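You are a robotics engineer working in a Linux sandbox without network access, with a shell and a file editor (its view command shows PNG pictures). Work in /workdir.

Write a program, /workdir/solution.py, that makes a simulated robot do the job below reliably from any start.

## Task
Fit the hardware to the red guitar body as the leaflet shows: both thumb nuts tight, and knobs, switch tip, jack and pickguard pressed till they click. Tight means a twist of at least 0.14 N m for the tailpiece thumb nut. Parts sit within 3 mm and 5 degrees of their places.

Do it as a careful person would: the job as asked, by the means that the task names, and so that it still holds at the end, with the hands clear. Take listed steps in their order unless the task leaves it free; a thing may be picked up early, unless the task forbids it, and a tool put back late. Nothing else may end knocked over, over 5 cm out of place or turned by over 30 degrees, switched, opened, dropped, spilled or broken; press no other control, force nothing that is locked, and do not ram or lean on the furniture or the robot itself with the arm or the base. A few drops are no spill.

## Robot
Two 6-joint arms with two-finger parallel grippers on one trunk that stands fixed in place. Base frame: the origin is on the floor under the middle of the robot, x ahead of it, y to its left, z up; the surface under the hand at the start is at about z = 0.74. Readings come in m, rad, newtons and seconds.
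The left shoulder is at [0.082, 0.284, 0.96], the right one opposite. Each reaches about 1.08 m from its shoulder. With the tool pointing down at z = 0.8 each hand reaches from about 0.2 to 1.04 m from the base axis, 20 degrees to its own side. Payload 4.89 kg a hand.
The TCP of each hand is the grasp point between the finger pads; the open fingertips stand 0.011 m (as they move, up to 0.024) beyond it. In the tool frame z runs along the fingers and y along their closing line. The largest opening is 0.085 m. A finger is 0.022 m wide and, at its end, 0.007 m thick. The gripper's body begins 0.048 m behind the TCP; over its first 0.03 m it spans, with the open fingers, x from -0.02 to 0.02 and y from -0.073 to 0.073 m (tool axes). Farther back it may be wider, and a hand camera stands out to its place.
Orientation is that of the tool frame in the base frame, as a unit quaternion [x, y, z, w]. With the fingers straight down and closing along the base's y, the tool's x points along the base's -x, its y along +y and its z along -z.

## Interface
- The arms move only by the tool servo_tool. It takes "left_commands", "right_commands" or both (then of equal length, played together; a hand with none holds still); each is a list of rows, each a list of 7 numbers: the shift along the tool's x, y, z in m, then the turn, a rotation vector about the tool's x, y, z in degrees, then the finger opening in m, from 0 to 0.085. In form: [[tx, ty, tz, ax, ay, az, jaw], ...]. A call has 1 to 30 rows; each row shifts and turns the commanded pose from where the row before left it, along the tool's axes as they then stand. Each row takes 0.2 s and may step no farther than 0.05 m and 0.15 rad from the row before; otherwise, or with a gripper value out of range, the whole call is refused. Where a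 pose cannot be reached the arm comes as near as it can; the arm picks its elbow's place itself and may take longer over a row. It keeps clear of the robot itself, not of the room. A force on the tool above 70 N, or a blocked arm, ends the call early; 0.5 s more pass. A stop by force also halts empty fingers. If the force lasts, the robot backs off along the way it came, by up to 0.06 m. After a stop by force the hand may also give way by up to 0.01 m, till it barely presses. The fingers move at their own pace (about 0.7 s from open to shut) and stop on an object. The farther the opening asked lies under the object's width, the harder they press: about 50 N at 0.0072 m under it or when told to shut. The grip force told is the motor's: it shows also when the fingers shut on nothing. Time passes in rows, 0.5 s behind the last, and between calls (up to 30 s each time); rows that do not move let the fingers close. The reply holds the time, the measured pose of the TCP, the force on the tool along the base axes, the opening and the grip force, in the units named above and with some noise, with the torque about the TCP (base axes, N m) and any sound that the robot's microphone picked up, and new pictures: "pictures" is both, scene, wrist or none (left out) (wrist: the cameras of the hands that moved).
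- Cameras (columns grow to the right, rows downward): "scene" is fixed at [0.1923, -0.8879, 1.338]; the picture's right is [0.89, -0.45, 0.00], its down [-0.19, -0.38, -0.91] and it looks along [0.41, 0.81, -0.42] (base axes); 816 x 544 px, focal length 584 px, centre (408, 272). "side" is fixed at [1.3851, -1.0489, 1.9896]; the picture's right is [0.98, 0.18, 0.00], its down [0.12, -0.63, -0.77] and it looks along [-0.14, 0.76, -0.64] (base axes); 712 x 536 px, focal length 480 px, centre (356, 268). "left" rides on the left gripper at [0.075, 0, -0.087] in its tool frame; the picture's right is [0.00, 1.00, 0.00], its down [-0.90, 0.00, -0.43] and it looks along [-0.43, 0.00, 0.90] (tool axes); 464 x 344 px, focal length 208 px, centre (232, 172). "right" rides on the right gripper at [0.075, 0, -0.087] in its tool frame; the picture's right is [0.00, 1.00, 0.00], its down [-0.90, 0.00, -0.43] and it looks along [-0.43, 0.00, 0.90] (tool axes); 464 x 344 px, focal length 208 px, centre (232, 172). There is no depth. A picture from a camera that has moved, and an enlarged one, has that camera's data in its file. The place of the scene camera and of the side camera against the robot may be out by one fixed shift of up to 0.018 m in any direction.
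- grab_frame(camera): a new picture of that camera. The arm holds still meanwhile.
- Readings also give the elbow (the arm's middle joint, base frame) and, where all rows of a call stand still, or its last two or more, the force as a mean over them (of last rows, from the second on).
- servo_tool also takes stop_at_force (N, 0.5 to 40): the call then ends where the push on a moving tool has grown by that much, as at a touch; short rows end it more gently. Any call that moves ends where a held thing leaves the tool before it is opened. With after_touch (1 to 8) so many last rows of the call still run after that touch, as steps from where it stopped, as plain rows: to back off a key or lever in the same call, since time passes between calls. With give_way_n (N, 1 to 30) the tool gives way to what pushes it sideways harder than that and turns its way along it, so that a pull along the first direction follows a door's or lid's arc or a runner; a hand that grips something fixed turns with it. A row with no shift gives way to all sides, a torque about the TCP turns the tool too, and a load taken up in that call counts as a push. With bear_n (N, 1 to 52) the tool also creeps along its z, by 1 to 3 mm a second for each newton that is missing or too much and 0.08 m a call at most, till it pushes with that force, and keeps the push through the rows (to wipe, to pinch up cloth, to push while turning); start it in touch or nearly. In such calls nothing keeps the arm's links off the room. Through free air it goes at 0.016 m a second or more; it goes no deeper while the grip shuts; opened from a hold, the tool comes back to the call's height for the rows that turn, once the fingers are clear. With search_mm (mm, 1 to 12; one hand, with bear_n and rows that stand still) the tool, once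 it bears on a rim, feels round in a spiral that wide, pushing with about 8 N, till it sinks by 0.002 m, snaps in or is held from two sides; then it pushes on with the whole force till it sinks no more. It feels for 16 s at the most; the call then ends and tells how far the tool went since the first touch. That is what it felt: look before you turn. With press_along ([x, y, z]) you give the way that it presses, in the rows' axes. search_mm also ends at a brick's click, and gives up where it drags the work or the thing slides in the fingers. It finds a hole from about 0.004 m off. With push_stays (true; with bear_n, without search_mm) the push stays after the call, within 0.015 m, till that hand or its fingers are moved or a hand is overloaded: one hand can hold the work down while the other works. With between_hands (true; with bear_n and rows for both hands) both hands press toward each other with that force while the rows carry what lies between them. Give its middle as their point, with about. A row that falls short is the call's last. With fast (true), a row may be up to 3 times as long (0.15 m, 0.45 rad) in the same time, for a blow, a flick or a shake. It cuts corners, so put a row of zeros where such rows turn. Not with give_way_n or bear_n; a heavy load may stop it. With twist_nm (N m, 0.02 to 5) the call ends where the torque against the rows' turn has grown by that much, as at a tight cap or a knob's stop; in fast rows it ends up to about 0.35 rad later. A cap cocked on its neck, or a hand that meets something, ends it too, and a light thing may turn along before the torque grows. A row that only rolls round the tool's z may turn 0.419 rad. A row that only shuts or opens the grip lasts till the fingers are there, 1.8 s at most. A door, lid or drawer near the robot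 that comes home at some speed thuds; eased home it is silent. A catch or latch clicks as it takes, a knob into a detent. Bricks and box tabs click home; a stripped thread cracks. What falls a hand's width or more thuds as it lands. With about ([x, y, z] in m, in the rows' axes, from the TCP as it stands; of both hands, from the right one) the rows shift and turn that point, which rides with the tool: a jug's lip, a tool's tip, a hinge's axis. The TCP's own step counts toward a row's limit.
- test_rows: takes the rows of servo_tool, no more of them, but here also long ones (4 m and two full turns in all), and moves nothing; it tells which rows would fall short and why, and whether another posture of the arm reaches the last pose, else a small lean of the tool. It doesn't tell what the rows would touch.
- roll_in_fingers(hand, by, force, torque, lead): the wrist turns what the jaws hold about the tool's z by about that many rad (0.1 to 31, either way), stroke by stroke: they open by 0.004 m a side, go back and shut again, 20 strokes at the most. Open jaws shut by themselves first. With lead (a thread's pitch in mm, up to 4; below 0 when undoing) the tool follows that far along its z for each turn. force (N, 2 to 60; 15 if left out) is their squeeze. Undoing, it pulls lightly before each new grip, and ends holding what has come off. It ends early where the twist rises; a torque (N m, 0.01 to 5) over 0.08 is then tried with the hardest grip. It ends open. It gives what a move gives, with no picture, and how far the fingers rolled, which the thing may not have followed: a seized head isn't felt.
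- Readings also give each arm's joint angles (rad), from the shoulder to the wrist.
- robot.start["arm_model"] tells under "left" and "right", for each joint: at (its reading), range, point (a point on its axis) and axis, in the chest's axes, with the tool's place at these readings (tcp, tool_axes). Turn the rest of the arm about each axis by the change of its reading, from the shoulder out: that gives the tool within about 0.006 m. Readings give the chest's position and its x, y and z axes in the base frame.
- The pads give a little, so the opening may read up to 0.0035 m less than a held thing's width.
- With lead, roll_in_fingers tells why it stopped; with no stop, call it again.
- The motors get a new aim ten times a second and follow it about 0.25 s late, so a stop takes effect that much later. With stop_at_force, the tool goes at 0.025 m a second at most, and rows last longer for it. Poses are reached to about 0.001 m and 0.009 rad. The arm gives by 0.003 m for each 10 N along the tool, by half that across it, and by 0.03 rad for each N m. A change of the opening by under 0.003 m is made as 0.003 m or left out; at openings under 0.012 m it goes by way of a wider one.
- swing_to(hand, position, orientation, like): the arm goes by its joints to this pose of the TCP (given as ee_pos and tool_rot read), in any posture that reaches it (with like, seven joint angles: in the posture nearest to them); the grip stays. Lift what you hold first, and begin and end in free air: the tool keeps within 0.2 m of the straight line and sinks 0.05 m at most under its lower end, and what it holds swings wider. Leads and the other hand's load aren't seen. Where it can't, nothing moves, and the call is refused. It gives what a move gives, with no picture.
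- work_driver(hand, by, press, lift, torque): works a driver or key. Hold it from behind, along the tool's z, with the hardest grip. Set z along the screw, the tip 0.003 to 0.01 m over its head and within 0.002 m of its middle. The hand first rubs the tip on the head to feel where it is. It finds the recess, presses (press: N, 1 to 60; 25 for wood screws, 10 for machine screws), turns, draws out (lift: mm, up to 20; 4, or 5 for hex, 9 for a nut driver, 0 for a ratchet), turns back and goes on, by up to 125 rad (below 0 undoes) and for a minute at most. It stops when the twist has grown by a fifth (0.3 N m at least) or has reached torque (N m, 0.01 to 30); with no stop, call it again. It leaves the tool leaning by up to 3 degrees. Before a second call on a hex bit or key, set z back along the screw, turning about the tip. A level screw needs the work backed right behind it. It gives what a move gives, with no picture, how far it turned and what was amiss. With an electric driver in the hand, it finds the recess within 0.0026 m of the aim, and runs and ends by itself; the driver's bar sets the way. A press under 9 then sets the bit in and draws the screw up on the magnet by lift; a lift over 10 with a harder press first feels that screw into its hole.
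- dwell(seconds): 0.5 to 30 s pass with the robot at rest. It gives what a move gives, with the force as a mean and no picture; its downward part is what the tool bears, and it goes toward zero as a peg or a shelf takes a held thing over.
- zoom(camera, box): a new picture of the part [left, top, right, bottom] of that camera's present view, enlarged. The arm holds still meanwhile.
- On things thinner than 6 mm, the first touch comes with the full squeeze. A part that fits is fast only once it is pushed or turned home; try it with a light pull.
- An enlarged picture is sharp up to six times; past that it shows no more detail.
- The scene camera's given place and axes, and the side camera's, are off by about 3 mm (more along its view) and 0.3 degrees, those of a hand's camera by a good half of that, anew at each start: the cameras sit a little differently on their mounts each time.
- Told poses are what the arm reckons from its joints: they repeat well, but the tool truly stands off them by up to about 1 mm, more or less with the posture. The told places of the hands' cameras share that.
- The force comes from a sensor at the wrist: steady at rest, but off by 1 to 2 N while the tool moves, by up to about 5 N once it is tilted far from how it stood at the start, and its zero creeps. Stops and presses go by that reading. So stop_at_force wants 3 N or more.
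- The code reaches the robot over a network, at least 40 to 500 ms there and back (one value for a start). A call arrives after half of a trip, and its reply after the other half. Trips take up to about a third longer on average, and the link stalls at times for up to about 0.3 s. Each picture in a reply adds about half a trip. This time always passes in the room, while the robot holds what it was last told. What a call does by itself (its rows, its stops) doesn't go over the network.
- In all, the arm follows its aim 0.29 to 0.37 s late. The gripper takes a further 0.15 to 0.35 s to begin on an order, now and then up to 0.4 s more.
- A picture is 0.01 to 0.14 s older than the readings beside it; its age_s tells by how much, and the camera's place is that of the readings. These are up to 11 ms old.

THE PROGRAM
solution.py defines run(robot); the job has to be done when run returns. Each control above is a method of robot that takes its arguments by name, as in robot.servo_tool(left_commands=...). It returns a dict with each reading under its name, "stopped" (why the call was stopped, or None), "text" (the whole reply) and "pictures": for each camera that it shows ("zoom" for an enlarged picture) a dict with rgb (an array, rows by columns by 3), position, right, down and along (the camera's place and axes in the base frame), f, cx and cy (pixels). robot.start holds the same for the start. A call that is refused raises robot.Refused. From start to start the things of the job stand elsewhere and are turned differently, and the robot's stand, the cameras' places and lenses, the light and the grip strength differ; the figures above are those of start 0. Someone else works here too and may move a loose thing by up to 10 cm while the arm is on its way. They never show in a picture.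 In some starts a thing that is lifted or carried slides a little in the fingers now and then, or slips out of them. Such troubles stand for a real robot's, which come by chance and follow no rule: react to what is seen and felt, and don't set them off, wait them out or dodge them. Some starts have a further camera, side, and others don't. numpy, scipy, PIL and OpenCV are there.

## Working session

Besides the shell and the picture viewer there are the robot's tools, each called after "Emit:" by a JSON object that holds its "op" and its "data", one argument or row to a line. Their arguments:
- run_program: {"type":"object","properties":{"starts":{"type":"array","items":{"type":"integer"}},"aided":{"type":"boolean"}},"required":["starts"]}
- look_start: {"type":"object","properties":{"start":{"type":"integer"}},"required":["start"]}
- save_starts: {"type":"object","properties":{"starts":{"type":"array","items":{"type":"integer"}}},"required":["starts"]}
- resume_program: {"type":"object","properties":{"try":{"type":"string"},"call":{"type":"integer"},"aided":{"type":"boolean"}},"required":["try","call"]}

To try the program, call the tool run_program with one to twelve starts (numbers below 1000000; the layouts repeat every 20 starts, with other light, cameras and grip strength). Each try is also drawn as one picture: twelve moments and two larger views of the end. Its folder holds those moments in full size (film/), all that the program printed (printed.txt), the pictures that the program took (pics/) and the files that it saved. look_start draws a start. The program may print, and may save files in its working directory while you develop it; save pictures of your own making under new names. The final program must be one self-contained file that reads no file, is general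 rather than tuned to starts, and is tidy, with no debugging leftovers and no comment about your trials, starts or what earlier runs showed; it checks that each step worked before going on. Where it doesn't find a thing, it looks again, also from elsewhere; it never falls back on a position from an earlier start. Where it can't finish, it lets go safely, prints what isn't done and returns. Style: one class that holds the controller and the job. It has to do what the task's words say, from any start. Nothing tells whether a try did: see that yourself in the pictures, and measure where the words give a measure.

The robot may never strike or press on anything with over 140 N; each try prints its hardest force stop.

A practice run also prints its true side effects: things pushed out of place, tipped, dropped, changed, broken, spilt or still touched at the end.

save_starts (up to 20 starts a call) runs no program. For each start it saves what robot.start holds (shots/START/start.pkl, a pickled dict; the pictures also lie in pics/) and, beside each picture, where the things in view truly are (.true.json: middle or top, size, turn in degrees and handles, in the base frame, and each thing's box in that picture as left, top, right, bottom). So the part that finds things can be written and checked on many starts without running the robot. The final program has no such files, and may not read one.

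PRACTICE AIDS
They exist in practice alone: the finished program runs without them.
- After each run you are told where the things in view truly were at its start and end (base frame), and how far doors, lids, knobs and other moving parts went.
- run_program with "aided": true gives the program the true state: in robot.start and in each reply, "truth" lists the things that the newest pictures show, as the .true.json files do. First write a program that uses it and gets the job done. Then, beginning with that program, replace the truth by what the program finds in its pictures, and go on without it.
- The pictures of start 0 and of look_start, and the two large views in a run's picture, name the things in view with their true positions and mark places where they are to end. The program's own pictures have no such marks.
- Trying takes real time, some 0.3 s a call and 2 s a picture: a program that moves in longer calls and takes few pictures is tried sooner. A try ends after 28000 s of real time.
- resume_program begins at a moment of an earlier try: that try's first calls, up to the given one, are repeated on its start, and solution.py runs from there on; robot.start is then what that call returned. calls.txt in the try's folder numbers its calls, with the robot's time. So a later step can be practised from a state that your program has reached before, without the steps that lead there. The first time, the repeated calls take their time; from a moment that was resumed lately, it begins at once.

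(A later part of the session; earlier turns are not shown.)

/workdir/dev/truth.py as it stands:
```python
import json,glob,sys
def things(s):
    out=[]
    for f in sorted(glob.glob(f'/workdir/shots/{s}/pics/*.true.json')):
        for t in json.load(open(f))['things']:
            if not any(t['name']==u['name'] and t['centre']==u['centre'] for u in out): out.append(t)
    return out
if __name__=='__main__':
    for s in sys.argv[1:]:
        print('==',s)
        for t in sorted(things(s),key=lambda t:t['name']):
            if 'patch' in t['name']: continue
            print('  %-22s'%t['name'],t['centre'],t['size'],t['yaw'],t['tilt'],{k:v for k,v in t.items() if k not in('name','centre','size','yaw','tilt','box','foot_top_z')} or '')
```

View /workdir/view/a.png

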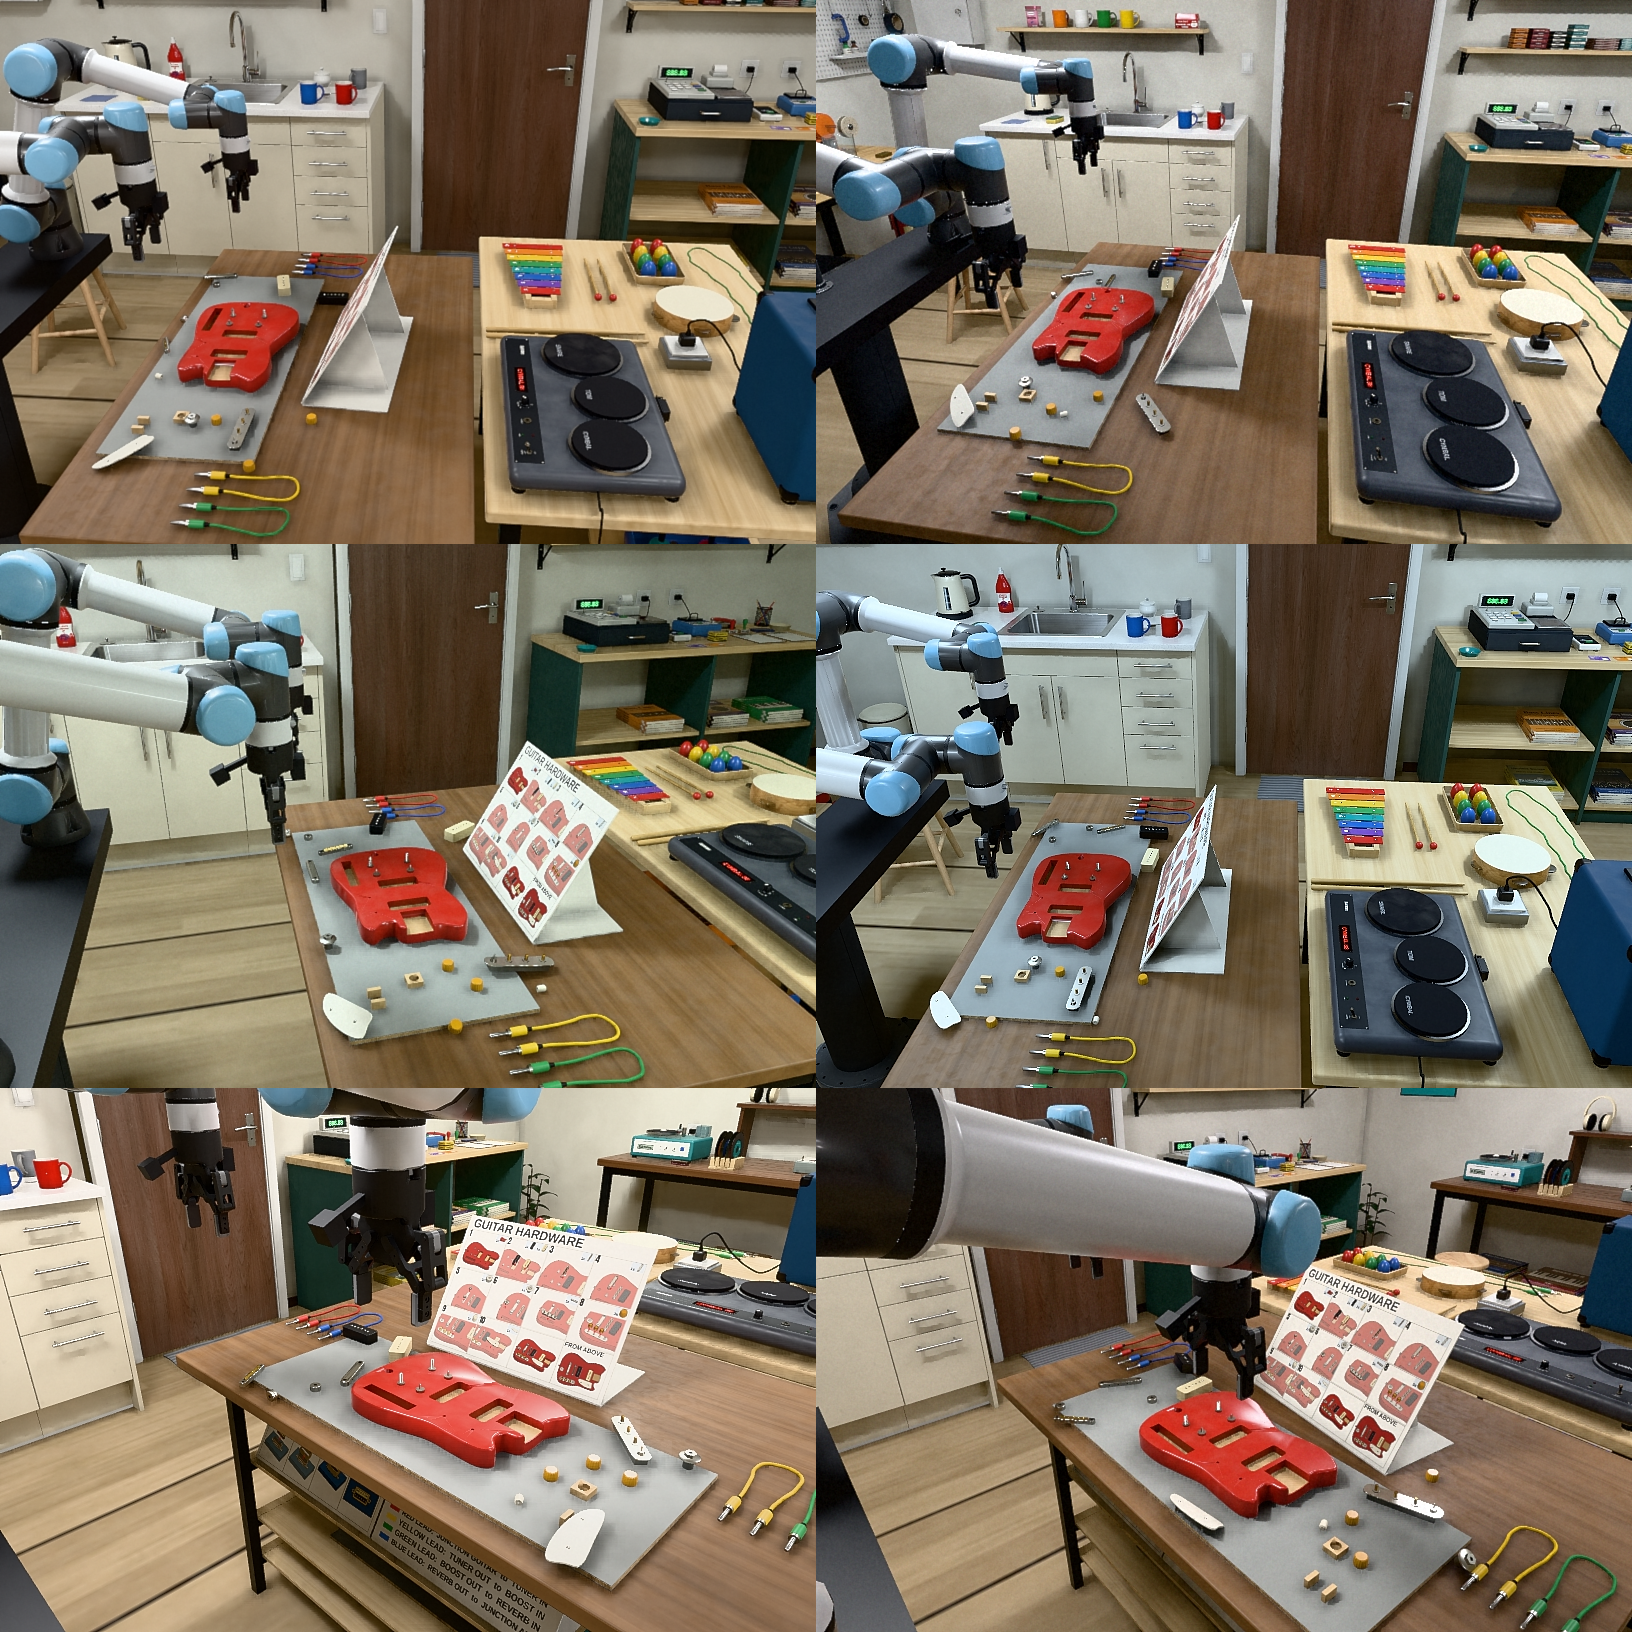

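```bash
cd /workdir; python3 - <<'E'
import sys; sys.path.insert(0,'dev')
from truth import things
from collections import defaultdict
d=defaultdict(list)
for s in range(20):
    for t in things(s):
        d[t['name']].append((s,t))
for n,l in d.items():
    print('==',n,l[0][1]['size'])
    if 'patch' in n: continue
    print('; '.join('%d: %.3f %.3f %.3f y%d t%d'%(s,*t['centre'],t['yaw'],t['tilt']) for s,t in l))
import pickle
for s in range(20):
    p=pickle.load(open(f'shots/{s}/start.pkl','rb'))
    print(s,p['left_ee_pos'],p['right_ee_pos'],p['left_tool_rot'],p['chest position'],{k:(v['f'],v['rgb'].shape[:2]) for k,v in p['pictures'].items()})
E
```

```text
== cream bar pickup [0.034, 0.084, 0.025]
0: 0.781 0.289 0.761 y77 t0; 1: 0.772 0.317 0.761 y-165 t0; 2: 0.862 0.246 0.761 y11 t0; 3: 1.013 0.284 0.752 y-59 t0; 4: 0.895 0.198 0.752 y-4 t0; 5: 0.939 0.239 0.761 y-57 t0; 6: 0.821 0.177 0.761 y-85 t0; 7: 0.808 0.257 0.761 y137 t0; 8: 0.783 0.256 0.761 y-153 t0; 9: 0.924 0.270 0.761 y82 t0; 10: 0.864 0.251 0.761 y-53 t0; 11: 0.810 0.245 0.761 y-87 t0; 12: 0.844 0.280 0.761 y92 t0; 13: 0.858 0.184 0.761 y96 t0; 14: 0.972 0.382 0.752 y-65 t0; 15: 0.888 0.227 0.759 y-98 t10; 16: 0.860 0.345 0.761 y-87 t0; 17: 0.847 0.205 0.761 y-34 t0; 18: 0.786 0.265 0.761 y78 t0; 19: 1.033 0.335 0.752 y180 t0
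== black bar pickup [0.034, 0.084, 0.025]
0: 0.912 0.309 0.757 y129 t7; 1: 0.924 0.267 0.752 y90 t0; 2: 0.791 0.365 0.761 y-176 t0; 3: 0.822 0.363 0.761 y-23 t0; 4: 0.884 0.333 0.760 y-76 t11; 5: 0.936 0.365 0.761 y-176 t0; 6: 0.885 0.301 0.759 y156 t15; 7: 0.939 0.304 0.752 y-117 t0; 8: 0.810 0.335 0.761 y-94 t0; 9: 0.843 0.412 0.761 y-9 t0; 10: 0.857 0.357 0.761 y-132 t0; 11: 0.890 0.329 0.759 y102 t9; 12: 0.846 0.360 0.761 y23 t0; 13: 0.843 0.287 0.761 y-147 t0; 14: 0.854 0.470 0.761 y180 t0; 15: 0.871 0.320 0.761 y73 t0; 16: 0.921 0.422 0.761 y81 t0; 17: 0.945 0.266 0.757 y8 t20; 18: 0.861 0.339 0.761 y-87 t0; 19: 0.817 0.293 0.761 y-64 t0
== six-saddle bridge [0.013, 0.087, 0.013]
0: 0.568 0.178 0.755 y157 t0; 1: 0.549 -0.007 0.754 y-153 t19; 2: 0.675 0.268 0.755 y-177 t0; 3: 0.694 0.259 0.755 y-76 t0; 4: 0.750 0.355 0.755 y118 t0; 5: 0.659 0.370 0.755 y-60 t0; 6: 0.560 0.245 0.755 y-138 t0; 7: 0.608 0.370 0.755 y92 t0; 8: 0.820 0.406 0.746 y-44 t90; 9: 0.629 0.000 0.755 y8 t0; 10: 0.645 0.242 0.755 y-89 t0; 11: 0.599 0.291 0.755 y127 t0; 12: 0.582 0.141 0.755 y-1 t0; 13: 0.646 0.170 0.755 y-118 t0; 14: 0.606 0.410 0.755 y-101 t0; 15: 0.589 0.261 0.755 y175 t0; 16: 0.625 0.406 0.755 y102 t0; 17: 0.641 0.209 0.755 y104 t0; 18: 0.578 0.244 0.755 y173 t0; 19: 0.607 0.131 0.755 y-132 t0
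== stop tailpiece [0.018, 0.1, 0.011]
0: 0.730 0.373 0.754 y-145 t0; 1: 0.571 0.372 0.754 y-79 t0; 2: 0.558 0.295 0.754 y119 t0; 3: 0.625 0.160 0.754 y1 t0; 4: 0.550 0.348 0.753 y-40 t13; 5: 0.803 0.235 0.754 y118 t0; 6: 0.717 0.324 0.754 y-116 t0; 7: 0.592 0.298 0.754 y31 t0; 8: 0.668 0.391 0.754 y-8 t10; 9: 0.699 0.387 0.754 y-126 t0; 10: 0.589 0.327 0.754 y-30 t0; 11: 0.545 0.177 0.752 y150 t14; 12: 0.685 0.262 0.754 y136 t0; 13: 0.544 0.135 0.752 y-154 t14; 14: 0.759 0.453 0.754 y46 t0; 15: 0.706 0.260 0.754 y-31 t0; 16: 0.886 0.489 0.754 y-103 t0; 17: 0.676 0.339 0.754 y99 t0; 18: 0.617 0.342 0.754 y47 t0; 19: 0.630 0.358 0.754 y-73 t0
== control plate [0.132, 0.029, 0.031]
0: 0.830 -0.325 0.764 y-90 t0; 1: 0.830 -0.325 0.764 y-90 t0; 2: 0.970 -0.298 0.755 y129 t0; 3: 0.935 -0.294 0.763 y178 t8; 4: 0.830 -0.325 0.764 y-90 t0; 5: 0.955 -0.275 0.764 y-135 t0; 6: 0.850 -0.347 0.764 y-73 t0; 7: 0.855 -0.274 0.764 y84 t0; 8: 0.882 -0.309 0.764 y-19 t8; 9: 0.929 -0.255 0.764 y-126 t12; 10: 0.830 -0.325 0.764 y-90 t0; 11: 0.853 -0.297 0.764 y-163 t0; 12: 0.906 -0.330 0.761 y133 t7; 13: 0.886 -0.365 0.763 y-1 t8; 14: 0.890 -0.187 0.763 y2 t7; 15: 0.830 -0.375 0.764 y-90 t0; 16: 0.880 -0.225 0.764 y-90 t0; 17: 0.955 -0.334 0.761 y12 t6; 18: 0.883 -0.317 0.762 y-80 t25; 19: 0.880 -0.275 0.764 y-90 t0
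== amber control knob [0.022, 0.022, 0.016]
0: 0.913 -0.309 0.748 y-95 t180; 0: 0.786 -0.301 0.757 y148 t0; 0: 0.671 -0.260 0.757 y97 t0; 1: 0.767 -0.296 0.757 y-40 t0; 1: 0.963 -0.266 0.748 y-92 t0; 1: 0.870 -0.421 0.748 y171 t0; 2: 0.841 -0.269 0.757 y123 t0; 2: 0.760 -0.325 0.757 y-90 t0; 2: 0.722 -0.404 0.757 y-62 t0; 3: 0.810 -0.265 0.757 y-90 t0; 3: 0.841 -0.332 0.757 y92 t0; 3: 0.774 -0.421 0.752 y7 t28; 4: 0.959 -0.273 0.748 y177 t0; 4: 0.771 -0.272 0.757 y79 t0; 4: 0.667 -0.423 0.748 y84 t0; 5: 0.860 -0.265 0.757 y-90 t0; 5: 0.860 -0.325 0.757 y-90 t0; 5: 0.788 -0.236 0.757 y-167 t0; 6: 0.760 -0.315 0.757 y-90 t0; 6: 0.968 -0.332 0.748 y23 t0; 6: 0.698 -0.381 0.757 y-169 t0; 7: 0.776 -0.271 0.757 y-112 t0; 7: 0.760 -0.325 0.757 y-90 t0; 7: 0.562 -0.310 0.757 y83 t0; 8: 0.760 -0.265 0.757 y-90 t0; 8: 0.768 -0.303 0.757 y-88 t0; 8: 0.887 -0.401 0.748 y138 t0; 9: 0.810 -0.215 0.757 y-90 t0; 9: 0.825 -0.256 0.757 y16 t0; 9: 0.675 -0.238 0.757 y-129 t0; 10: 0.938 -0.301 0.748 y142 t0; 10: 0.760 -0.325 0.757 y-90 t0; 10: 0.680 -0.330 0.757 y-87 t0; 11: 0.760 -0.265 0.757 y-90 t0; 11: 0.760 -0.325 0.757 y-90 t0; 11: 0.697 -0.377 0.757 y-10 t0; 12: 0.760 -0.265 0.757 y-90 t0; 12: 0.798 -0.295 0.757 y155 t0; 12: 0.692 -0.232 0.757 y36 t0; 13: 0.760 -0.315 0.757 y-90 t0; 13: 0.760 -0.375 0.757 y-90 t0; 13: 0.719 -0.390 0.757 y-150 t0; 14: 0.775 -0.178 0.757 y18 t0; 14: 0.791 -0.226 0.757 y-135 t0; 14: 0.660 -0.269 0.757 y180 t0; 15: 0.782 -0.369 0.757 y25 t0; 15: 0.889 -0.358 0.750 y95 t90; 15: 0.597 -0.472 0.748 y10 t0; 16: 0.968 -0.185 0.748 y-82 t0; 16: 0.810 -0.225 0.757 y-90 t0; 16: 0.767 -0.229 0.757 y-6 t0; 17: 0.819 -0.332 0.757 y-89 t0; 17: 0.858 -0.351 0.757 y176 t0; 17: 0.709 -0.473 0.753 y-99 t41; 18: 0.804 -0.312 0.757 y-97 t0; 18: 0.760 -0.325 0.757 y-90 t0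; 18: 0.740 -0.371 0.757 y-17 t0; 19: 0.993 -0.252 0.748 y89 t0; 19: 0.817 -0.261 0.757 y141 t0; 19: 0.778 -0.373 0.750 y12 t90
== tailpiece thumb nut [0.021, 0.021, 0.011]
0: 0.557 0.262 0.754 y-99 t0; 0: 0.567 0.403 0.750 y-175 t90; 1: 0.547 0.128 0.750 y13 t33; 1: 0.575 0.319 0.754 y119 t0; 2: 0.542 0.162 0.750 y95 t90; 2: 0.643 0.259 0.754 y-84 t0; 3: 0.640 0.343 0.754 y-77 t0; 3: 0.595 0.388 0.750 y88 t90; 4: 0.591 0.282 0.754 y-89 t0; 4: 0.684 0.355 0.754 y83 t0; 5: 0.714 0.239 0.754 y81 t0; 5: 0.642 0.278 0.750 y94 t90; 6: 0.561 0.312 0.754 y-173 t0; 6: 0.729 0.211 0.754 y139 t0; 7: 0.689 0.304 0.754 y-36 t0; 7: 0.667 0.229 0.754 y-153 t0; 8: 0.547 0.238 0.750 y-44 t32; 8: 0.582 0.164 0.754 y0 t0; 9: 0.633 0.296 0.754 y30 t0; 9: 0.778 0.291 0.754 y-91 t0; 10: 0.689 0.283 0.754 y50 t0; 10: 0.727 0.239 0.754 y-166 t0; 11: 0.560 0.401 0.750 y-2 t90; 11: 0.725 0.304 0.754 y-105 t0; 12: 0.605 0.318 0.754 y87 t0; 12: 0.758 0.372 0.754 y47 t0; 13: 0.663 0.243 0.754 y33 t0; 13: 0.592 0.315 0.754 y-11 t0; 14: 0.559 0.343 0.754 y10 t0; 14: 0.580 0.473 0.754 y-47 t0; 15: 0.635 0.196 0.754 y-158 t0; 15: 0.729 0.170 0.754 y175 t0; 16: 0.787 0.330 0.754 y69 t0; 16: 0.720 0.351 0.754 y107 t0; 17: 0.788 0.291 0.754 y50 t0; 17: 0.612 0.278 0.754 y15 t0; 18: 0.693 0.244 0.754 y-154 t0; 18: 0.775 0.402 0.745 y-79 t0; 19: 0.757 0.433 0.754 y-40 t0; 19: 0.591 0.262 0.745 y-32 t0
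== switch tip [0.012, 0.012, 0.016]
0: 0.542 -0.395 0.746 y133 t90; 1: 0.584 -0.145 0.755 y92 t90; 2: 0.792 -0.334 0.755 y127 t90; 3: 0.951 -0.357 0.746 y-90 t90; 4: 0.882 -0.399 0.746 y92 t90; 5: 0.706 -0.238 0.755 y28 t90; 6: 0.714 -0.296 0.755 y-132 t90; 7: 0.687 -0.249 0.755 y145 t90; 8: 0.651 -0.225 0.755 y113 t90; 9: 0.587 -0.099 0.746 y-93 t90; 10: 0.638 -0.240 0.755 y-41 t90; 11: 0.729 -0.300 0.755 y87 t90; 12: 0.841 -0.426 0.746 y-82 t90; 13: 0.619 -0.442 0.755 y98 t90; 14: 0.685 -0.121 0.755 y-25 t90; 15: 0.568 -0.303 0.755 y77 t90; 16: 0.689 -0.261 0.755 y-36 t90; 17: 0.611 -0.283 0.755 y46 t90; 18: 0.713 -0.325 0.755 y-40 t90; 19: 0.591 -0.090 0.746 y108 t90
== output jack cup [0.032, 0.032, 0.027]
0: 0.577 -0.167 0.762 y95 t0; 1: 0.721 -0.310 0.762 y6 t0; 2: 0.672 -0.261 0.762 y158 t0; 3: 0.613 -0.143 0.762 y-90 t0; 4: 0.709 -0.254 0.762 y25 t0; 5: 0.960 -0.369 0.762 y136 t0; 6: 0.815 -0.480 0.755 y-59 t40; 7: 0.721 -0.379 0.762 y36 t0; 8: 0.620 -0.419 0.753 y102 t0; 9: 0.592 -0.133 0.753 y-20 t0; 10: 0.702 -0.405 0.762 y-43 t0; 11: 0.544 -0.083 0.753 y50 t0; 12: 0.564 -0.253 0.762 y64 t0; 13: 0.569 -0.086 0.762 y137 t0; 14: 0.700 -0.322 0.753 y159 t0; 15: 0.751 -0.474 0.753 y110 t0; 16: 0.593 -0.145 0.753 y-126 t0; 17: 0.946 -0.471 0.752 y59 t66; 18: 0.570 -0.159 0.762 y-41 t0; 19: 0.775 -0.184 0.762 y59 t0
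== raised pickguard [0.121, 0.049, 0.017]
0: 0.659 -0.422 0.753 y-55 t22; 1: 0.619 -0.417 0.753 y48 t19; 2: 0.573 -0.350 0.757 y-45 t32; 3: 0.608 -0.357 0.753 y-59 t34; 4: 0.552 -0.405 0.749 y-46 t12; 5: 0.686 -0.340 0.759 y-165 t3; 6: 0.566 -0.143 0.757 y-83 t31; 7: 0.613 -0.271 0.758 y-90 t2; 8: 0.566 -0.242 0.753 y163 t22; 9: 0.672 -0.335 0.753 y-84 t9; 10: 0.573 -0.287 0.757 y-101 t31; 11: 0.557 -0.253 0.754 y-80 t12; 12: 0.590 -0.378 0.757 y-54 t31; 13: 0.600 -0.320 0.758 y-85 t2; 14: 0.588 -0.274 0.757 y91 t31; 15: 0.664 -0.392 0.757 y97 t31; 16: 0.613 -0.245 0.758 y78 t49; 17: 0.706 -0.350 0.758 y161 t7; 18: 0.611 -0.295 0.757 y-27 t31; 19: 0.620 -0.201 0.753 y158 t21
== blue patch plug [0.014, 0.014, 0.07]
== red patch plug [0.014, 0.014, 0.07]
== yellow patch plug [0.014, 0.014, 0.07]
== guitar work board [0.8, 0.32, 0.025]
2: 0.715 -0.010 0.752 y-90 t0; 3: 0.765 -0.010 0.752 y-90 t0; 4: 0.715 -0.010 0.752 y-90 t0; 6: 0.715 -0.060 0.752 y-90 t0; 7: 0.715 -0.010 0.752 y-90 t0; 9: 0.765 0.040 0.752 y-90 t0; 10: 0.715 -0.010 0.752 y-90 t0; 11: 0.715 -0.010 0.752 y-90 t0; 12: 0.715 -0.010 0.752 y-90 t0; 13: 0.715 -0.060 0.752 y-90 t0; 14: 0.715 0.090 0.752 y-90 t0; 16: 0.765 0.090 0.752 y-90 t0
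== half-size guitar body [0.369, 0.255, 0.061]
3: 0.784 -0.005 0.779 y-90 t0; 4: 0.734 -0.005 0.779 y-90 t0; 6: 0.734 -0.055 0.779 y-90 t0; 7: 0.734 -0.005 0.779 y-90 t0; 9: 0.784 0.045 0.779 y-90 t0; 10: 0.734 -0.005 0.779 y-90 t0; 11: 0.734 -0.005 0.779 y-90 t0; 12: 0.734 -0.005 0.779 y-90 t0; 13: 0.734 -0.055 0.779 y-90 t0; 14: 0.734 0.095 0.779 y-90 t0; 15: 0.734 -0.055 0.779 y-90 t0; 16: 0.784 0.095 0.779 y-90 t0
0 [0.6316, 0.3746, 1.0644] [0.5405, -0.1488, 1.1025] [0.002, 1.0, 0.0, 0.0] [-0.0002, 0.0001, 0.96] {'scene': (584.0, (544, 816)), 'right': (207.7, (344, 464)), 'left': (207.7, (344, 464)), 'side': (480.2, (536, 712))}
1 [0.6687, 0.3277, 1.0044] [0.6157, -0.1622, 1.0911] [0.0, 1.0, 0.0, 0.0] [-0.0002, -0.0, 0.9602] {'scene': (745.3, (544, 816)), 'right': (207.7, (344, 464)), 'left': (207.7, (344, 464)), 'side': (736.3, (536, 712))}
2 [0.6058, 0.3542, 1.0844] [0.6814, -0.2876, 1.0042] [0.001, 1.0, 0.0, 0.0] [-0.0001, -0.0, 0.9601] {'scene': (552.1, (544, 816)), 'right': (207.7, (344, 464)), 'left': (207.7, (344, 464)), 'side': (662.2, (536, 712))}
3 [0.6021, 0.243, 1.0136] [0.5307, -0.18, 1.0254] [0.0, 1.0, 0.0, 0.0] [-0.0001, 0.0001, 0.9601] {'scene': (744.3, (544, 816)), 'right': (207.7, (344, 464)), 'left': (207.7, (344, 464)), 'side': (725.8, (536, 712))}
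4 [0.5187, 0.212, 1.0772] [0.6759, -0.2583, 1.0423] [0.001, 1.0, 0.0, 0.0] [-0.0, -0.0, 0.9601] {'scene': (719.2, (544, 816)), 'right': (207.7, (344, 464)), 'left': (207.7, (344, 464)), 'side': (736.3, (536, 712))}
5 [0.5905, 0.3376, 1.0672] [0.5372, -0.1572, 1.0698] [-0.001, 1.0, 0.0, -0.001] [0.0001, -0.0, 0.9599] {'scene': (641.1, (544, 816)), 'right': (207.7, (344, 464)), 'left': (207.7, (344, 464)), 'side': (736.3, (536, 712))}
6 [0.6533, 0.306, 1.0464] [0.5832, -0.2002, 1.0253] [0.0, 1.0, 0.0, 0.0] [-0.0, -0.0002, 0.96] {'scene': (584.0, (544, 816)), 'right': (207.7, (344, 464)), 'left': (207.7, (344, 464)), 'side': (431.6, (536, 712))}
7 [0.6522, 0.301, 1.0359] [0.6124, -0.1758, 1.0344] [0.0, 1.0, 0.0, 0.0] [-0.0, -0.0, 0.96] {'scene': (571.4, (544, 816)), 'right': (207.7, (344, 464)), 'left': (207.7, (344, 464)), 'side': (397.9, (536, 712))}
8 [0.578, 0.303, 1.0155] [0.5222, -0.203, 1.0943] [0.001, 1.0, 0.0, 0.0] [0.0002, -0.0001, 0.9601] {'scene': (582.7, (544, 816)), 'right': (207.7, (344, 464)), 'left': (207.7, (344, 464)), 'side': (432.6, (536, 712))}
9 [0.6638, 0.3224, 1.0801] [0.639, -0.224, 1.0124] [0.001, 1.0, 0.0, 0.0] [-0.0001, -0.0001, 0.9599] {'scene': (304.5, (544, 816)), 'right': (207.7, (344, 464)), 'left': (207.7, (344, 464)), 'side': (414.7, (536, 712))}
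10 [0.5694, 0.2481, 1.0549] [0.5966, -0.1762, 1.0969] [0.0, 1.0, 0.0, 0.0] [-0.0, 0.0001, 0.9601] {'scene': (688.4, (544, 816)), 'right': (207.7, (344, 464)), 'left': (207.7, (344, 464)), 'side': (450.6, (536, 712))}
11 [0.5327, 0.2629, 1.0854] [0.6085, -0.2097, 1.0055] [0.001, 1.0, 0.0, 0.0] [-0.0001, -0.0, 0.9598] {'scene': (672.8, (544, 816)), 'right': (207.7, (344, 464)), 'left': (207.7, (344, 464)), 'side': (451.5, (536, 712))}
12 [0.5209, 0.3126, 1.0995] [0.5425, -0.1423, 1.0507] [0.0, 1.0, 0.0, 0.0] [0.0001, -0.0001, 0.9601] {'scene': (747.3, (544, 816)), 'right': (207.7, (344, 464)), 'left': (207.7, (344, 464)), 'side': (448.1, (536, 712))}
13 [0.5889, 0.1866, 1.0215] [0.5266, -0.1927, 1.0118] [0.001, 1.0, 0.0, 0.0] [-0.0, -0.0001, 0.96] {'scene': (747.3, (544, 816)), 'right': (207.7, (344, 464)), 'left': (207.7, (344, 464)), 'side': (682.7, (536, 712))}
14 [0.5606, 0.4501, 1.0781] [0.555, -0.0822, 1.0218] [0.0, 1.0, 0.0, -0.001] [0.0001, -0.0, 0.9601] {'scene': (747.2, (544, 816)), 'right': (207.7, (344, 464)), 'left': (207.7, (344, 464)), 'side': (622.0, (536, 712))}
15 [0.5363, 0.1616, 1.0017] [0.6446, -0.3667, 1.023] [0.0, 1.0, -0.001, -0.001] [0.0, 0.0001, 0.96] {'scene': (747.3, (544, 816)), 'right': (207.7, (344, 464)), 'left': (207.7, (344, 464)), 'side': (372.9, (536, 712))}
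16 [0.6021, 0.4092, 1.0437] [0.5496, -0.1074, 1.039] [0.0, 1.0, 0.001, 0.0] [-0.0001, 0.0001, 0.9598] {'scene': (661.9, (544, 816)), 'right': (207.7, (344, 464)), 'left': (207.7, (344, 464)), 'side': (736.3, (536, 712))}
17 [0.6955, 0.3348, 1.0295] [0.4993, -0.2542, 1.0829] [-0.001, 1.0, 0.0, -0.001] [0.0, 0.0, 0.96] {'scene': (393.6, (544, 816)), 'right': (207.7, (344, 464)), 'left': (207.7, (344, 464)), 'side': (438.3, (536, 712))}
18 [0.6319, 0.3392, 1.0268] [0.5941, -0.1952, 1.0656] [0.001, 1.0, 0.001, 0.001] [0.0, -0.0, 0.9599] {'scene': (747.3, (544, 816)), 'right': (207.7, (344, 464)), 'left': (207.7, (344, 464)), 'side': (736.3, (536, 712))}
19 [0.6579, 0.4174, 1.0494] [0.5376, -0.1582, 1.0862] [0.0, 1.0, 0.0, 0.0] [-0.0002, 0.0001, 0.9601] {'scene': (636.6, (544, 816)), 'right': (207.7, (344, 464)), 'left': (207.7, (344, 464)), 'side': (736.3, (536, 712))}
```

```bash
cd /workdir; cat > dev/base.py <<'E'
import numpy as np, cv2, os, pickle, json
from scipy.spatial.transform import Rotation as Rot
CAM_P=np.array([0.075,0,-0.087])
def down(yaw=0.0, tilt=0.0):
    R=np.array([[-1.,0,0],[0,1,0],[0,0,-1]])
    return Rot.from_euler('z',yaw,degrees=True).as_matrix()@Rot.from_euler('y',-tilt,degrees=True).as_matrix()@R
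class Base:
    def __init__(s,robot):
        s.r=robot; s.last=robot.start; s.n=0
        s.jaw={'left':0.085,'right':0.085}
        s.cmd={h:s.pose(h) for h in ('left','right')}
    def pose(s,h):
        return np.array(s.last[h+'_ee_pos']),Rot.from_quat(s.last[h+'_tool_rot']).as_matrix()
    def rows(s,h,p,R,jaw,step=0.045,rstep=0.14):
        p0,R0=s.pose(h)
        rv=Rot.from_matrix(R0.T@R).as_rotvec()
        n=int(max(1,np.ceil(np.linalg.norm(p-p0)/step),np.ceil(np.linalg.norm(rv)/rstep)))
        out=[];Rc=R0
        for i in range(n):
            out.append([*(Rc.T@((p-p0)/n)),*np.degrees(rv/n),jaw])
            Rc=Rc@Rot.from_rotvec(rv/n).as_matrix()
        return [[float(x) for x in r] for r in out]
    def move(s,h,p,R=None,jaw=None,step=0.045,**kw):
        if jaw is not None: s.jaw[h]=jaw
        if R is None: R=s.pose(h)[1]
        rows=s.rows(h,np.array(p,float),R,s.jaw[h],step)
        while rows:
            s.last=s.r.servo_tool(**{h+'_commands':rows[:30]},**kw); rows=rows[30:]
            if s.last['stopped']: print('STOP',s.last['stopped']); break
        return s.last
    def save(s,name,pic):
        cv2.imwrite(name+'.png',pic['rgb'][:,:,::-1])
        json.dump({k:np.asarray(v).tolist() for k,v in pic.items() if k!='rgb'},open(name+'.json','w'))
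    def zoom(s,cam,box):
        s.last=s.r.zoom(camera=cam,box=[int(b) for b in box]); return s.last['pictures']['zoom']
    def grab(s,cam):
        s.last=s.r.grab_frame(camera=cam); return s.last['pictures'][cam]
E
cat > dev/p1.py <<'E'
def run(robot):
    import os,time
    print(os.getcwd(), os.listdir('.'), os.path.exists('/workdir/dev/base.py'))
    print([m for m in dir(robot) if not m.startswith('_')])
    b=Base(robot)
    b.move('left',[0.5,0.45,1.05])
    b.move('right',[0.80,-0.04,1.05],down(0,25))
    print(b.last['text'])
    p=b.grab('right')
    print(b.last['text'])
    for box in ([130,40,334,190],[130,130,334,280],[130,40,232,116]):
        t=time.time()
        p=b.zoom('right',box); print(time.time()-t,{k:(v if k!='rgb' else v.shape) for k,v in p.items()})
    print(b.last['text'])
    p=b.zoom('scene',[420,120,670,320]); print({k:(v if k!='rgb' else v.shape) for k,v in p.items()})
E
cat dev/base.py dev/p1.py > solution.py
```

```text
(no output)
```

Emit:
{"op": "run_program", "data": {
  "starts": [5],
  "aided": true
}}

```text
start 5: the program ran to its end; ended at 4 s after 7 calls; force stops 0; side effects: none; picture: runs/002_start5/film.png
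truly, at the start (base frame, m): cream bar pickup middle [0.939, 0.239, 0.761], turned -57.0 degrees; black bar pickup middle [0.936, 0.365, 0.761], turned -176.0 degrees; six-saddle bridge middle [0.659, 0.37, 0.755], turned -60.0 degrees; stop tailpiece middle [0.803, 0.235, 0.754], turned 118.0 degrees; control plate middle [0.955, -0.275, 0.764], turned -135.0 degrees; amber control knob middle [0.86, -0.265, 0.757], turned -90.0 degrees; amber control knob middle [0.86, -0.325, 0.757], turned -90.0 degrees; amber control knob middle [0.788, -0.236, 0.757], turned -167.0 degrees; tailpiece thumb nut middle [0.714, 0.239, 0.754], turned 81.0 degrees; tailpiece thumb nut middle [0.642, 0.278, 0.75], turned 94.0 degrees; switch tip middle [0.706, -0.238, 0.755], turned 28.0 degrees; output jack cup middle [0.96, -0.369, 0.762], turned 136.0 degrees; raised pickguard middle [0.686, -0.34, 0.759], turned -165.0 degrees
truly, at the end (base frame, m): cream bar pickup middle [0.939, 0.239, 0.761], turned -57.0 degrees; black bar pickup middle [0.936, 0.365, 0.761], turned -176.0 degrees; six-saddle bridge middle [0.659, 0.37, 0.755], turned -60.0 degrees; stop tailpiece middle [0.803, 0.235, 0.754], turned 118.0 degrees; control plate middle [0.955, -0.275, 0.764], turned -135.0 degrees; amber control knob middle [0.86, -0.265, 0.757], turned -90.0 degrees; amber control knob middle [0.86, -0.325, 0.757], turned -90.0 degrees; amber control knob middle [0.788, -0.236, 0.757], turned -167.0 degrees; tailpiece thumb nut middle [0.714, 0.239, 0.754], turned 81.0 degrees; tailpiece thumb nut middle [0.642, 0.278, 0.75], turned 94.0 degrees; switch tip middle [0.706, -0.238, 0.755], turned 28.0 degrees; output jack cup middle [0.96, -0.369, 0.762], turned 136.0 degrees;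 raised pickguard middle [0.686, -0.34, 0.759], turned -165.0 degrees; half-size guitar body middle [0.834, -0.005, 0.779], turned -90.0 degrees; guitar work board middle [0.815, -0.01, 0.752], turned -90.0 degrees; guitar hardware leaflet middle [1.135, 0.043, 0.873], turned -88.0 degrees
/workdir/runs/002_start5 ['.link', 'solution.py', 'printed.txt', 'pics'] True
['Refused', 'start']
clock: 3.8
left_ee_pos: [0.4996, 0.45, 1.0504]
left_tool_rot: [-0.001, 1.0, 0.0, -0.001]
left_force: [0.2, -0.2, -1.1]
left_torque: [0.04, 0.04, 0.01]
left_opening: 0.0851
left_grasp_force: 0.0
left_joint angles: [-0.377, -0.147, 0.0, 1.944, 1.796, 1.573, -0.375]
left_elbow: [0.0049, 0.3911, 1.38]
right_ee_pos: [0.7999, -0.0397, 1.0494]
right_tool_rot: [0.001, 0.977, 0.001, 0.214]
right_force: [-0.2, 0.3, 1.0]
right_torque: [-0.1, 0.03, 0.01]
right_opening: 0.0851
right_grasp_force: 0.0
right_joint angles: [0.356, 0.639, 0.0, 1.115, 2.162, 1.716, 0.326]
right_elbow: [0.2952, -0.3249, 1.3011]
right joints allow a turn about the tool's z of: [2.618, -3.316]
chest position: [0.0002, -0.0, 0.9599]
chest axes: [[1.0, 0.0001, -0.0001], [-0.0001, 1.0, 0.0], [0.0001, 0.0, 1.0]]
taken
0.4185957908630371 {'position': array([ 0.6955, -0.0394,  1.0975]), 'right': array([-0.    ,  1.    ,  0.0017]), 'down': array([ 0.6382, -0.0013,  0.7698]), 'along': array([ 0.7698,  0.0011, -0.6382]), 'f': 472.5, 'cx': 232.0, 'cy': 301.6, 'age_s': 0.042, 'rgb': (344, 464, 3)}
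0.4778566360473633 {'position': array([ 0.6956, -0.0395,  1.0974]), 'right': array([-0.    ,  1.    ,  0.0018]), 'down': array([ 0.6381, -0.0013,  0.7699]), 'along': array([ 0.7699,  0.0012, -0.6381]), 'f': 472.5, 'cx': 232.0, 'cy': 96.9, 'age_s': 0.032, 'rgb': (344, 464, 3)}
0.4261906147003174 {'position': array([ 0.6956, -0.0395,  1.0974]), 'right': array([-0.   ,  1.   ,  0.002]), 'down': array([ 0.638 , -0.0015,  0.77  ]), 'along': array([ 0.77  ,  0.0013, -0.638 ]), 'f': 940.3, 'cx': 462.8, 'cy': 597.5, 'age_s': 0.021, 'rgb': (344, 464, 3)}
4.53 times; it has an f, cx and cy of its own
{'position': array([ 0.0822, -0.6441,  1.3204]), 'right': array([ 0.7045, -0.7097,  0.    ]), 'down': array([-0.3001, -0.2979, -0.9062]), 'along': array([ 0.6431,  0.6384, -0.4229]), 'f': 1743.8, 'cx': 35.4, 'cy': 413.4, 'age_s': 0.034, 'rgb': (544, 816, 3)}
```

```bash
cd /workdir; ls -R runs/002_start5; cat runs/002_start5/calls.txt; python3 - <<'E'
from PIL import Image
import glob
fs=sorted(glob.glob('/workdir/runs/002_start5/pics/*.png'))
print(fs)
E
```

```text
runs/002_start5:
calls.txt
film
film.png
pics
printed.txt
solution.py

runs/002_start5/film:
00_0s.png
01_0s.png
02_0s.png
03_0s.png
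04_0s.png
05_0s.png
06_4s.png
07_4s.png
08_4s.png
09_4s.png
10_4s.png
11_4s.png

runs/002_start5/pics:
000_left.json
000_left.png
000_right.json
000_right.png
000_scene.json
000_scene.png
000_side.json
000_side.png
003_right.json
003_right.png
004_zoom.json
004_zoom.png
005_zoom.json
005_zoom.png
006_zoom.json
006_zoom.png
007_zoom.json
007_zoom.png
1 1.5 s servo_tool
2 3.8 s servo_tool
3 3.8 s grab_frame
4 3.9 s zoom
5 4.0 s zoom
6 4.1 s zoom
7 4.2 s zoom
['/workdir/runs/002_start5/pics/000_left.png', '/workdir/runs/002_start5/pics/000_right.png', '/workdir/runs/002_start5/pics/000_scene.png', '/workdir/runs/002_start5/pics/000_side.png', '/workdir/runs/002_start5/pics/003_right.png', '/workdir/runs/002_start5/pics/004_zoom.png', '/workdir/runs/002_start5/pics/005_zoom.png', '/workdir/runs/002_start5/pics/006_zoom.png', '/workdir/runs/002_start5/pics/007_zoom.png']
```

View /workdir/runs/002_start5/pics/003_right.png

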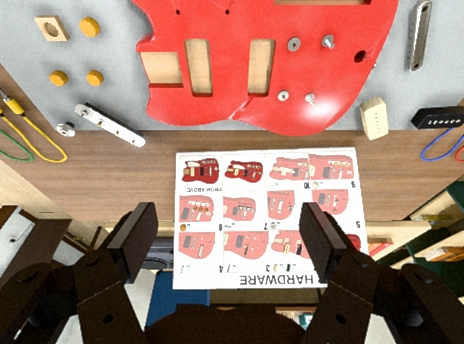

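View /workdir/runs/002_start5/film.png

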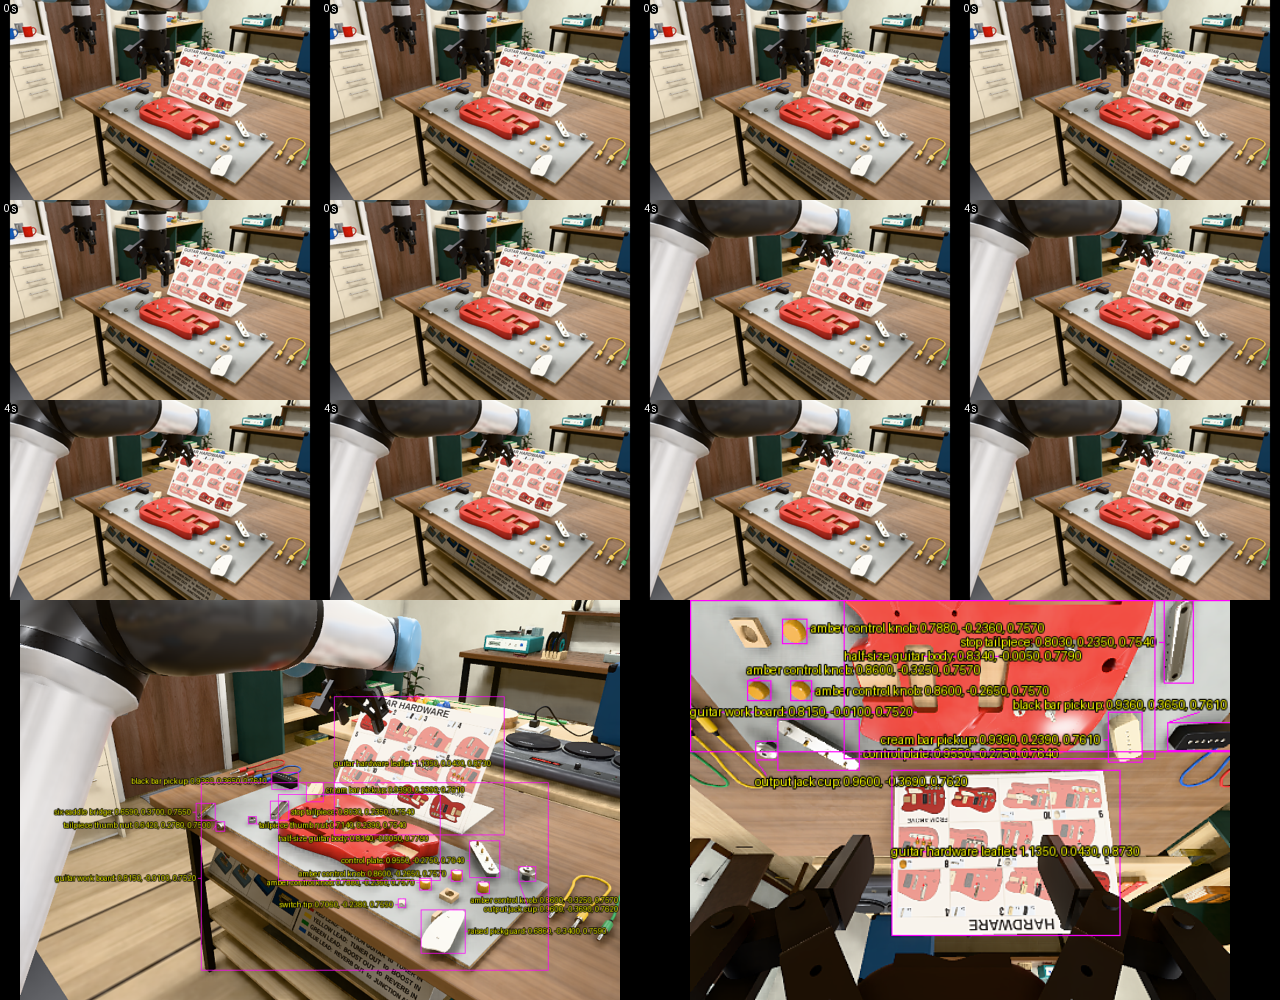

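```bash
cd /workdir; cat > dev/p1.py <<'E'
def run(robot):
    b=Base(robot)
    b.move('left',[0.5,0.45,1.05])
    b.move('right',[0.93,0.043,1.10],down(0,35))
    p=b.grab('right')
    for j in range(4):
        for i in range(4):
            x=112+60*i; y=20+45*j
            b.zoom('right',[x-8,y-6,x+69,y+51])
    for y in (-0.1,0.0,0.1):
        b.move('right',[0.85,y,0.93],down(0,-10))
        b.grab('right')
        b.zoom('right',[132,30,332,178])
E
cat dev/base.py dev/p1.py > solution.py
```

```text
(no output)
```

Emit:
{"op": "run_program", "data": {
  "starts": [5]
}}

```text
start 5: the program crashed; ended at 6 s after 19 calls; force stops 0; side effects: none; picture: runs/003_start5/film.png
truly, at the start (base frame, m): cream bar pickup middle [0.939, 0.239, 0.761], turned -57.0 degrees; black bar pickup middle [0.936, 0.365, 0.761], turned -176.0 degrees; six-saddle bridge middle [0.659, 0.37, 0.755], turned -60.0 degrees; stop tailpiece middle [0.803, 0.235, 0.754], turned 118.0 degrees; control plate middle [0.955, -0.275, 0.764], turned -135.0 degrees; amber control knob middle [0.86, -0.265, 0.757], turned -90.0 degrees; amber control knob middle [0.86, -0.325, 0.757], turned -90.0 degrees; amber control knob middle [0.788, -0.236, 0.757], turned -167.0 degrees; tailpiece thumb nut middle [0.714, 0.239, 0.754], turned 81.0 degrees; tailpiece thumb nut middle [0.642, 0.278, 0.75], turned 94.0 degrees; switch tip middle [0.706, -0.238, 0.755], turned 28.0 degrees; output jack cup middle [0.96, -0.369, 0.762], turned 136.0 degrees; raised pickguard middle [0.686, -0.34, 0.759], turned -165.0 degrees
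truly, at the end (base frame, m): cream bar pickup middle [0.939, 0.239, 0.761], turned -57.0 degrees; black bar pickup middle [0.936, 0.365, 0.761], turned -176.0 degrees; six-saddle bridge middle [0.659, 0.37, 0.755], turned -60.0 degrees; stop tailpiece middle [0.803, 0.235, 0.754], turned 118.0 degrees; control plate middle [0.955, -0.275, 0.764], turned -135.0 degrees; amber control knob middle [0.86, -0.265, 0.757], turned -90.0 degrees; amber control knob middle [0.86, -0.325, 0.757], turned -90.0 degrees; amber control knob middle [0.788, -0.236, 0.757], turned -167.0 degrees; tailpiece thumb nut middle [0.714, 0.239, 0.754], turned 81.0 degrees; tailpiece thumb nut middle [0.642, 0.278, 0.75], turned 94.0 degrees; switch tip middle [0.706, -0.238, 0.755], turned 28.0 degrees; output jack cup middle [0.96, -0.369, 0.762], turned 136.0 degrees; raised pickguard middle [0.686, -0.34, 0.759], turned -165.0 degrees; guitar hardware leaflet middle [1.135, 0.043, 0.873], turned -88.0 degrees; half-size guitar body middle [0.834, -0.005, 0.779], turned -90.0 degrees; guitar work board middle [0.815, -0.01, 0.752], turned -90.0 degrees
Traceback (most recent call last):
  File "solution.py", line 48, in run
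    b.move('right',[0.85,y,0.93],down(0,-10))
    ~~~~~~^^^^^^^^^^^^^^^^^^^^^^^^^^^^^^^^^^^
  File "solution.py", line 26, in move
    rows=s.rows(h,np.array(p,float),R,s.jaw[h],step)
  File "solution.py", line 15, in rows
    p0,R0=s.pose(h)
          ~~~~~~^^^
  File "solution.py", line 13, in pose
    return np.array(s.last[h+'_ee_pos']),Rot.from_quat(s.last[h+'_tool_rot']).as_matrix()
                    ~~~~~~^^^^^^^^^^^^^
KeyError: 'right_ee_pos'
```

```bash
cd /workdir; sed -i "s/s.last=s.r.zoom(camera=cam,box=\[int(b) for b in box\]); return s.last\['pictures'\]\['zoom'\]/return s.r.zoom(camera=cam,box=[int(b) for b in box])['pictures']['zoom']/; s/s.last=s.r.grab_frame(camera=cam); return s.last\['pictures'\]\[cam\]/return s.r.grab_frame(camera=cam)['pictures'][cam]/" dev/base.py; cat > dev/vis.py <<'E'
import numpy as np, cv2, json, glob
def load(f):
    f=f.replace('.png','').replace('.json','')
    p={k:np.array(v) if isinstance(v,list) else v for k,v in json.load(open(f+'.json')).items()}
    p['rgb']=cv2.imread(f+'.png')[:,:,::-1].copy()
    return p
def proj(p,X):
    d=np.asarray(X,float)-p['position']
    z=d@p['along']
    return np.stack([p['cx']+p['f']*(d@p['right'])/z,p['cy']+p['f']*(d@p['down'])/z],-1)
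def ray(p,u,v):
    d=p['along']+p['right']*(u-p['cx'])/p['f']+p['down']*(v-p['cy'])/p['f']
    return d/np.linalg.norm(d)
def onz(p,u,v,z):
    d=ray(p,u,v); return p['position']+d*(z-p['position'][2])/d[2]
def sheet(ims,cols,out,scale=1,labels=None):
    ims=[cv2.resize(i,None,fx=scale,fy=scale,interpolation=cv2.INTER_CUBIC if scale>1 else cv2.INTER_AREA) if scale!=1 else i for i in ims]
    h=max(i.shape[0] for i in ims); w=max(i.shape[1] for i in ims)
    W=np.zeros((h*((len(ims)+cols-1)//cols),w*cols,3),np.uint8)
    for k,i in enumerate(ims):
        if i.ndim==2: i=np.dstack([i]*3)
        y,x=(k//cols)*h,(k%cols)*w
        W[y:y+i.shape[0],x:x+i.shape[1]]=i
        if labels: 
            cv2.putText(W,str(labels[k]),(x+3,y+14),0,0.5,(0,0,0),3); cv2.putText(W,str(labels[k]),(x+3,y+14),0,0.5,(255,255,0),1)
    cv2.imwrite(out,W[:,:,::-1])
E
python3 - <<'E'
import sys; sys.path.insert(0,'/workdir/dev')
from vis import *
fs=sorted(glob.glob('/workdir/runs/003_start5/pics/*zoom.png'))
S=6
W=np.zeros((344*S,464*S,3),np.uint8)
for f in fs:
    p=load(f); k=207.7*S/p['f']
    M=np.array([[k,0,232*S-k*p['cx']],[0,k,172*S-k*p['cy']]])
    w=cv2.warpAffine(p['rgb'],M,(464*S,344*S)); m=cv2.warpAffine(np.full((344,464),255,np.uint8),M,(464*S,344*S))==255
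    W[m]=w[m]
W=W[14*S:206*S,104*S:361*S][::-1,::-1]
cv2.imwrite('/workdir/view/a.png',W[:,:,::-1])
E
```

```text
(no output)
```

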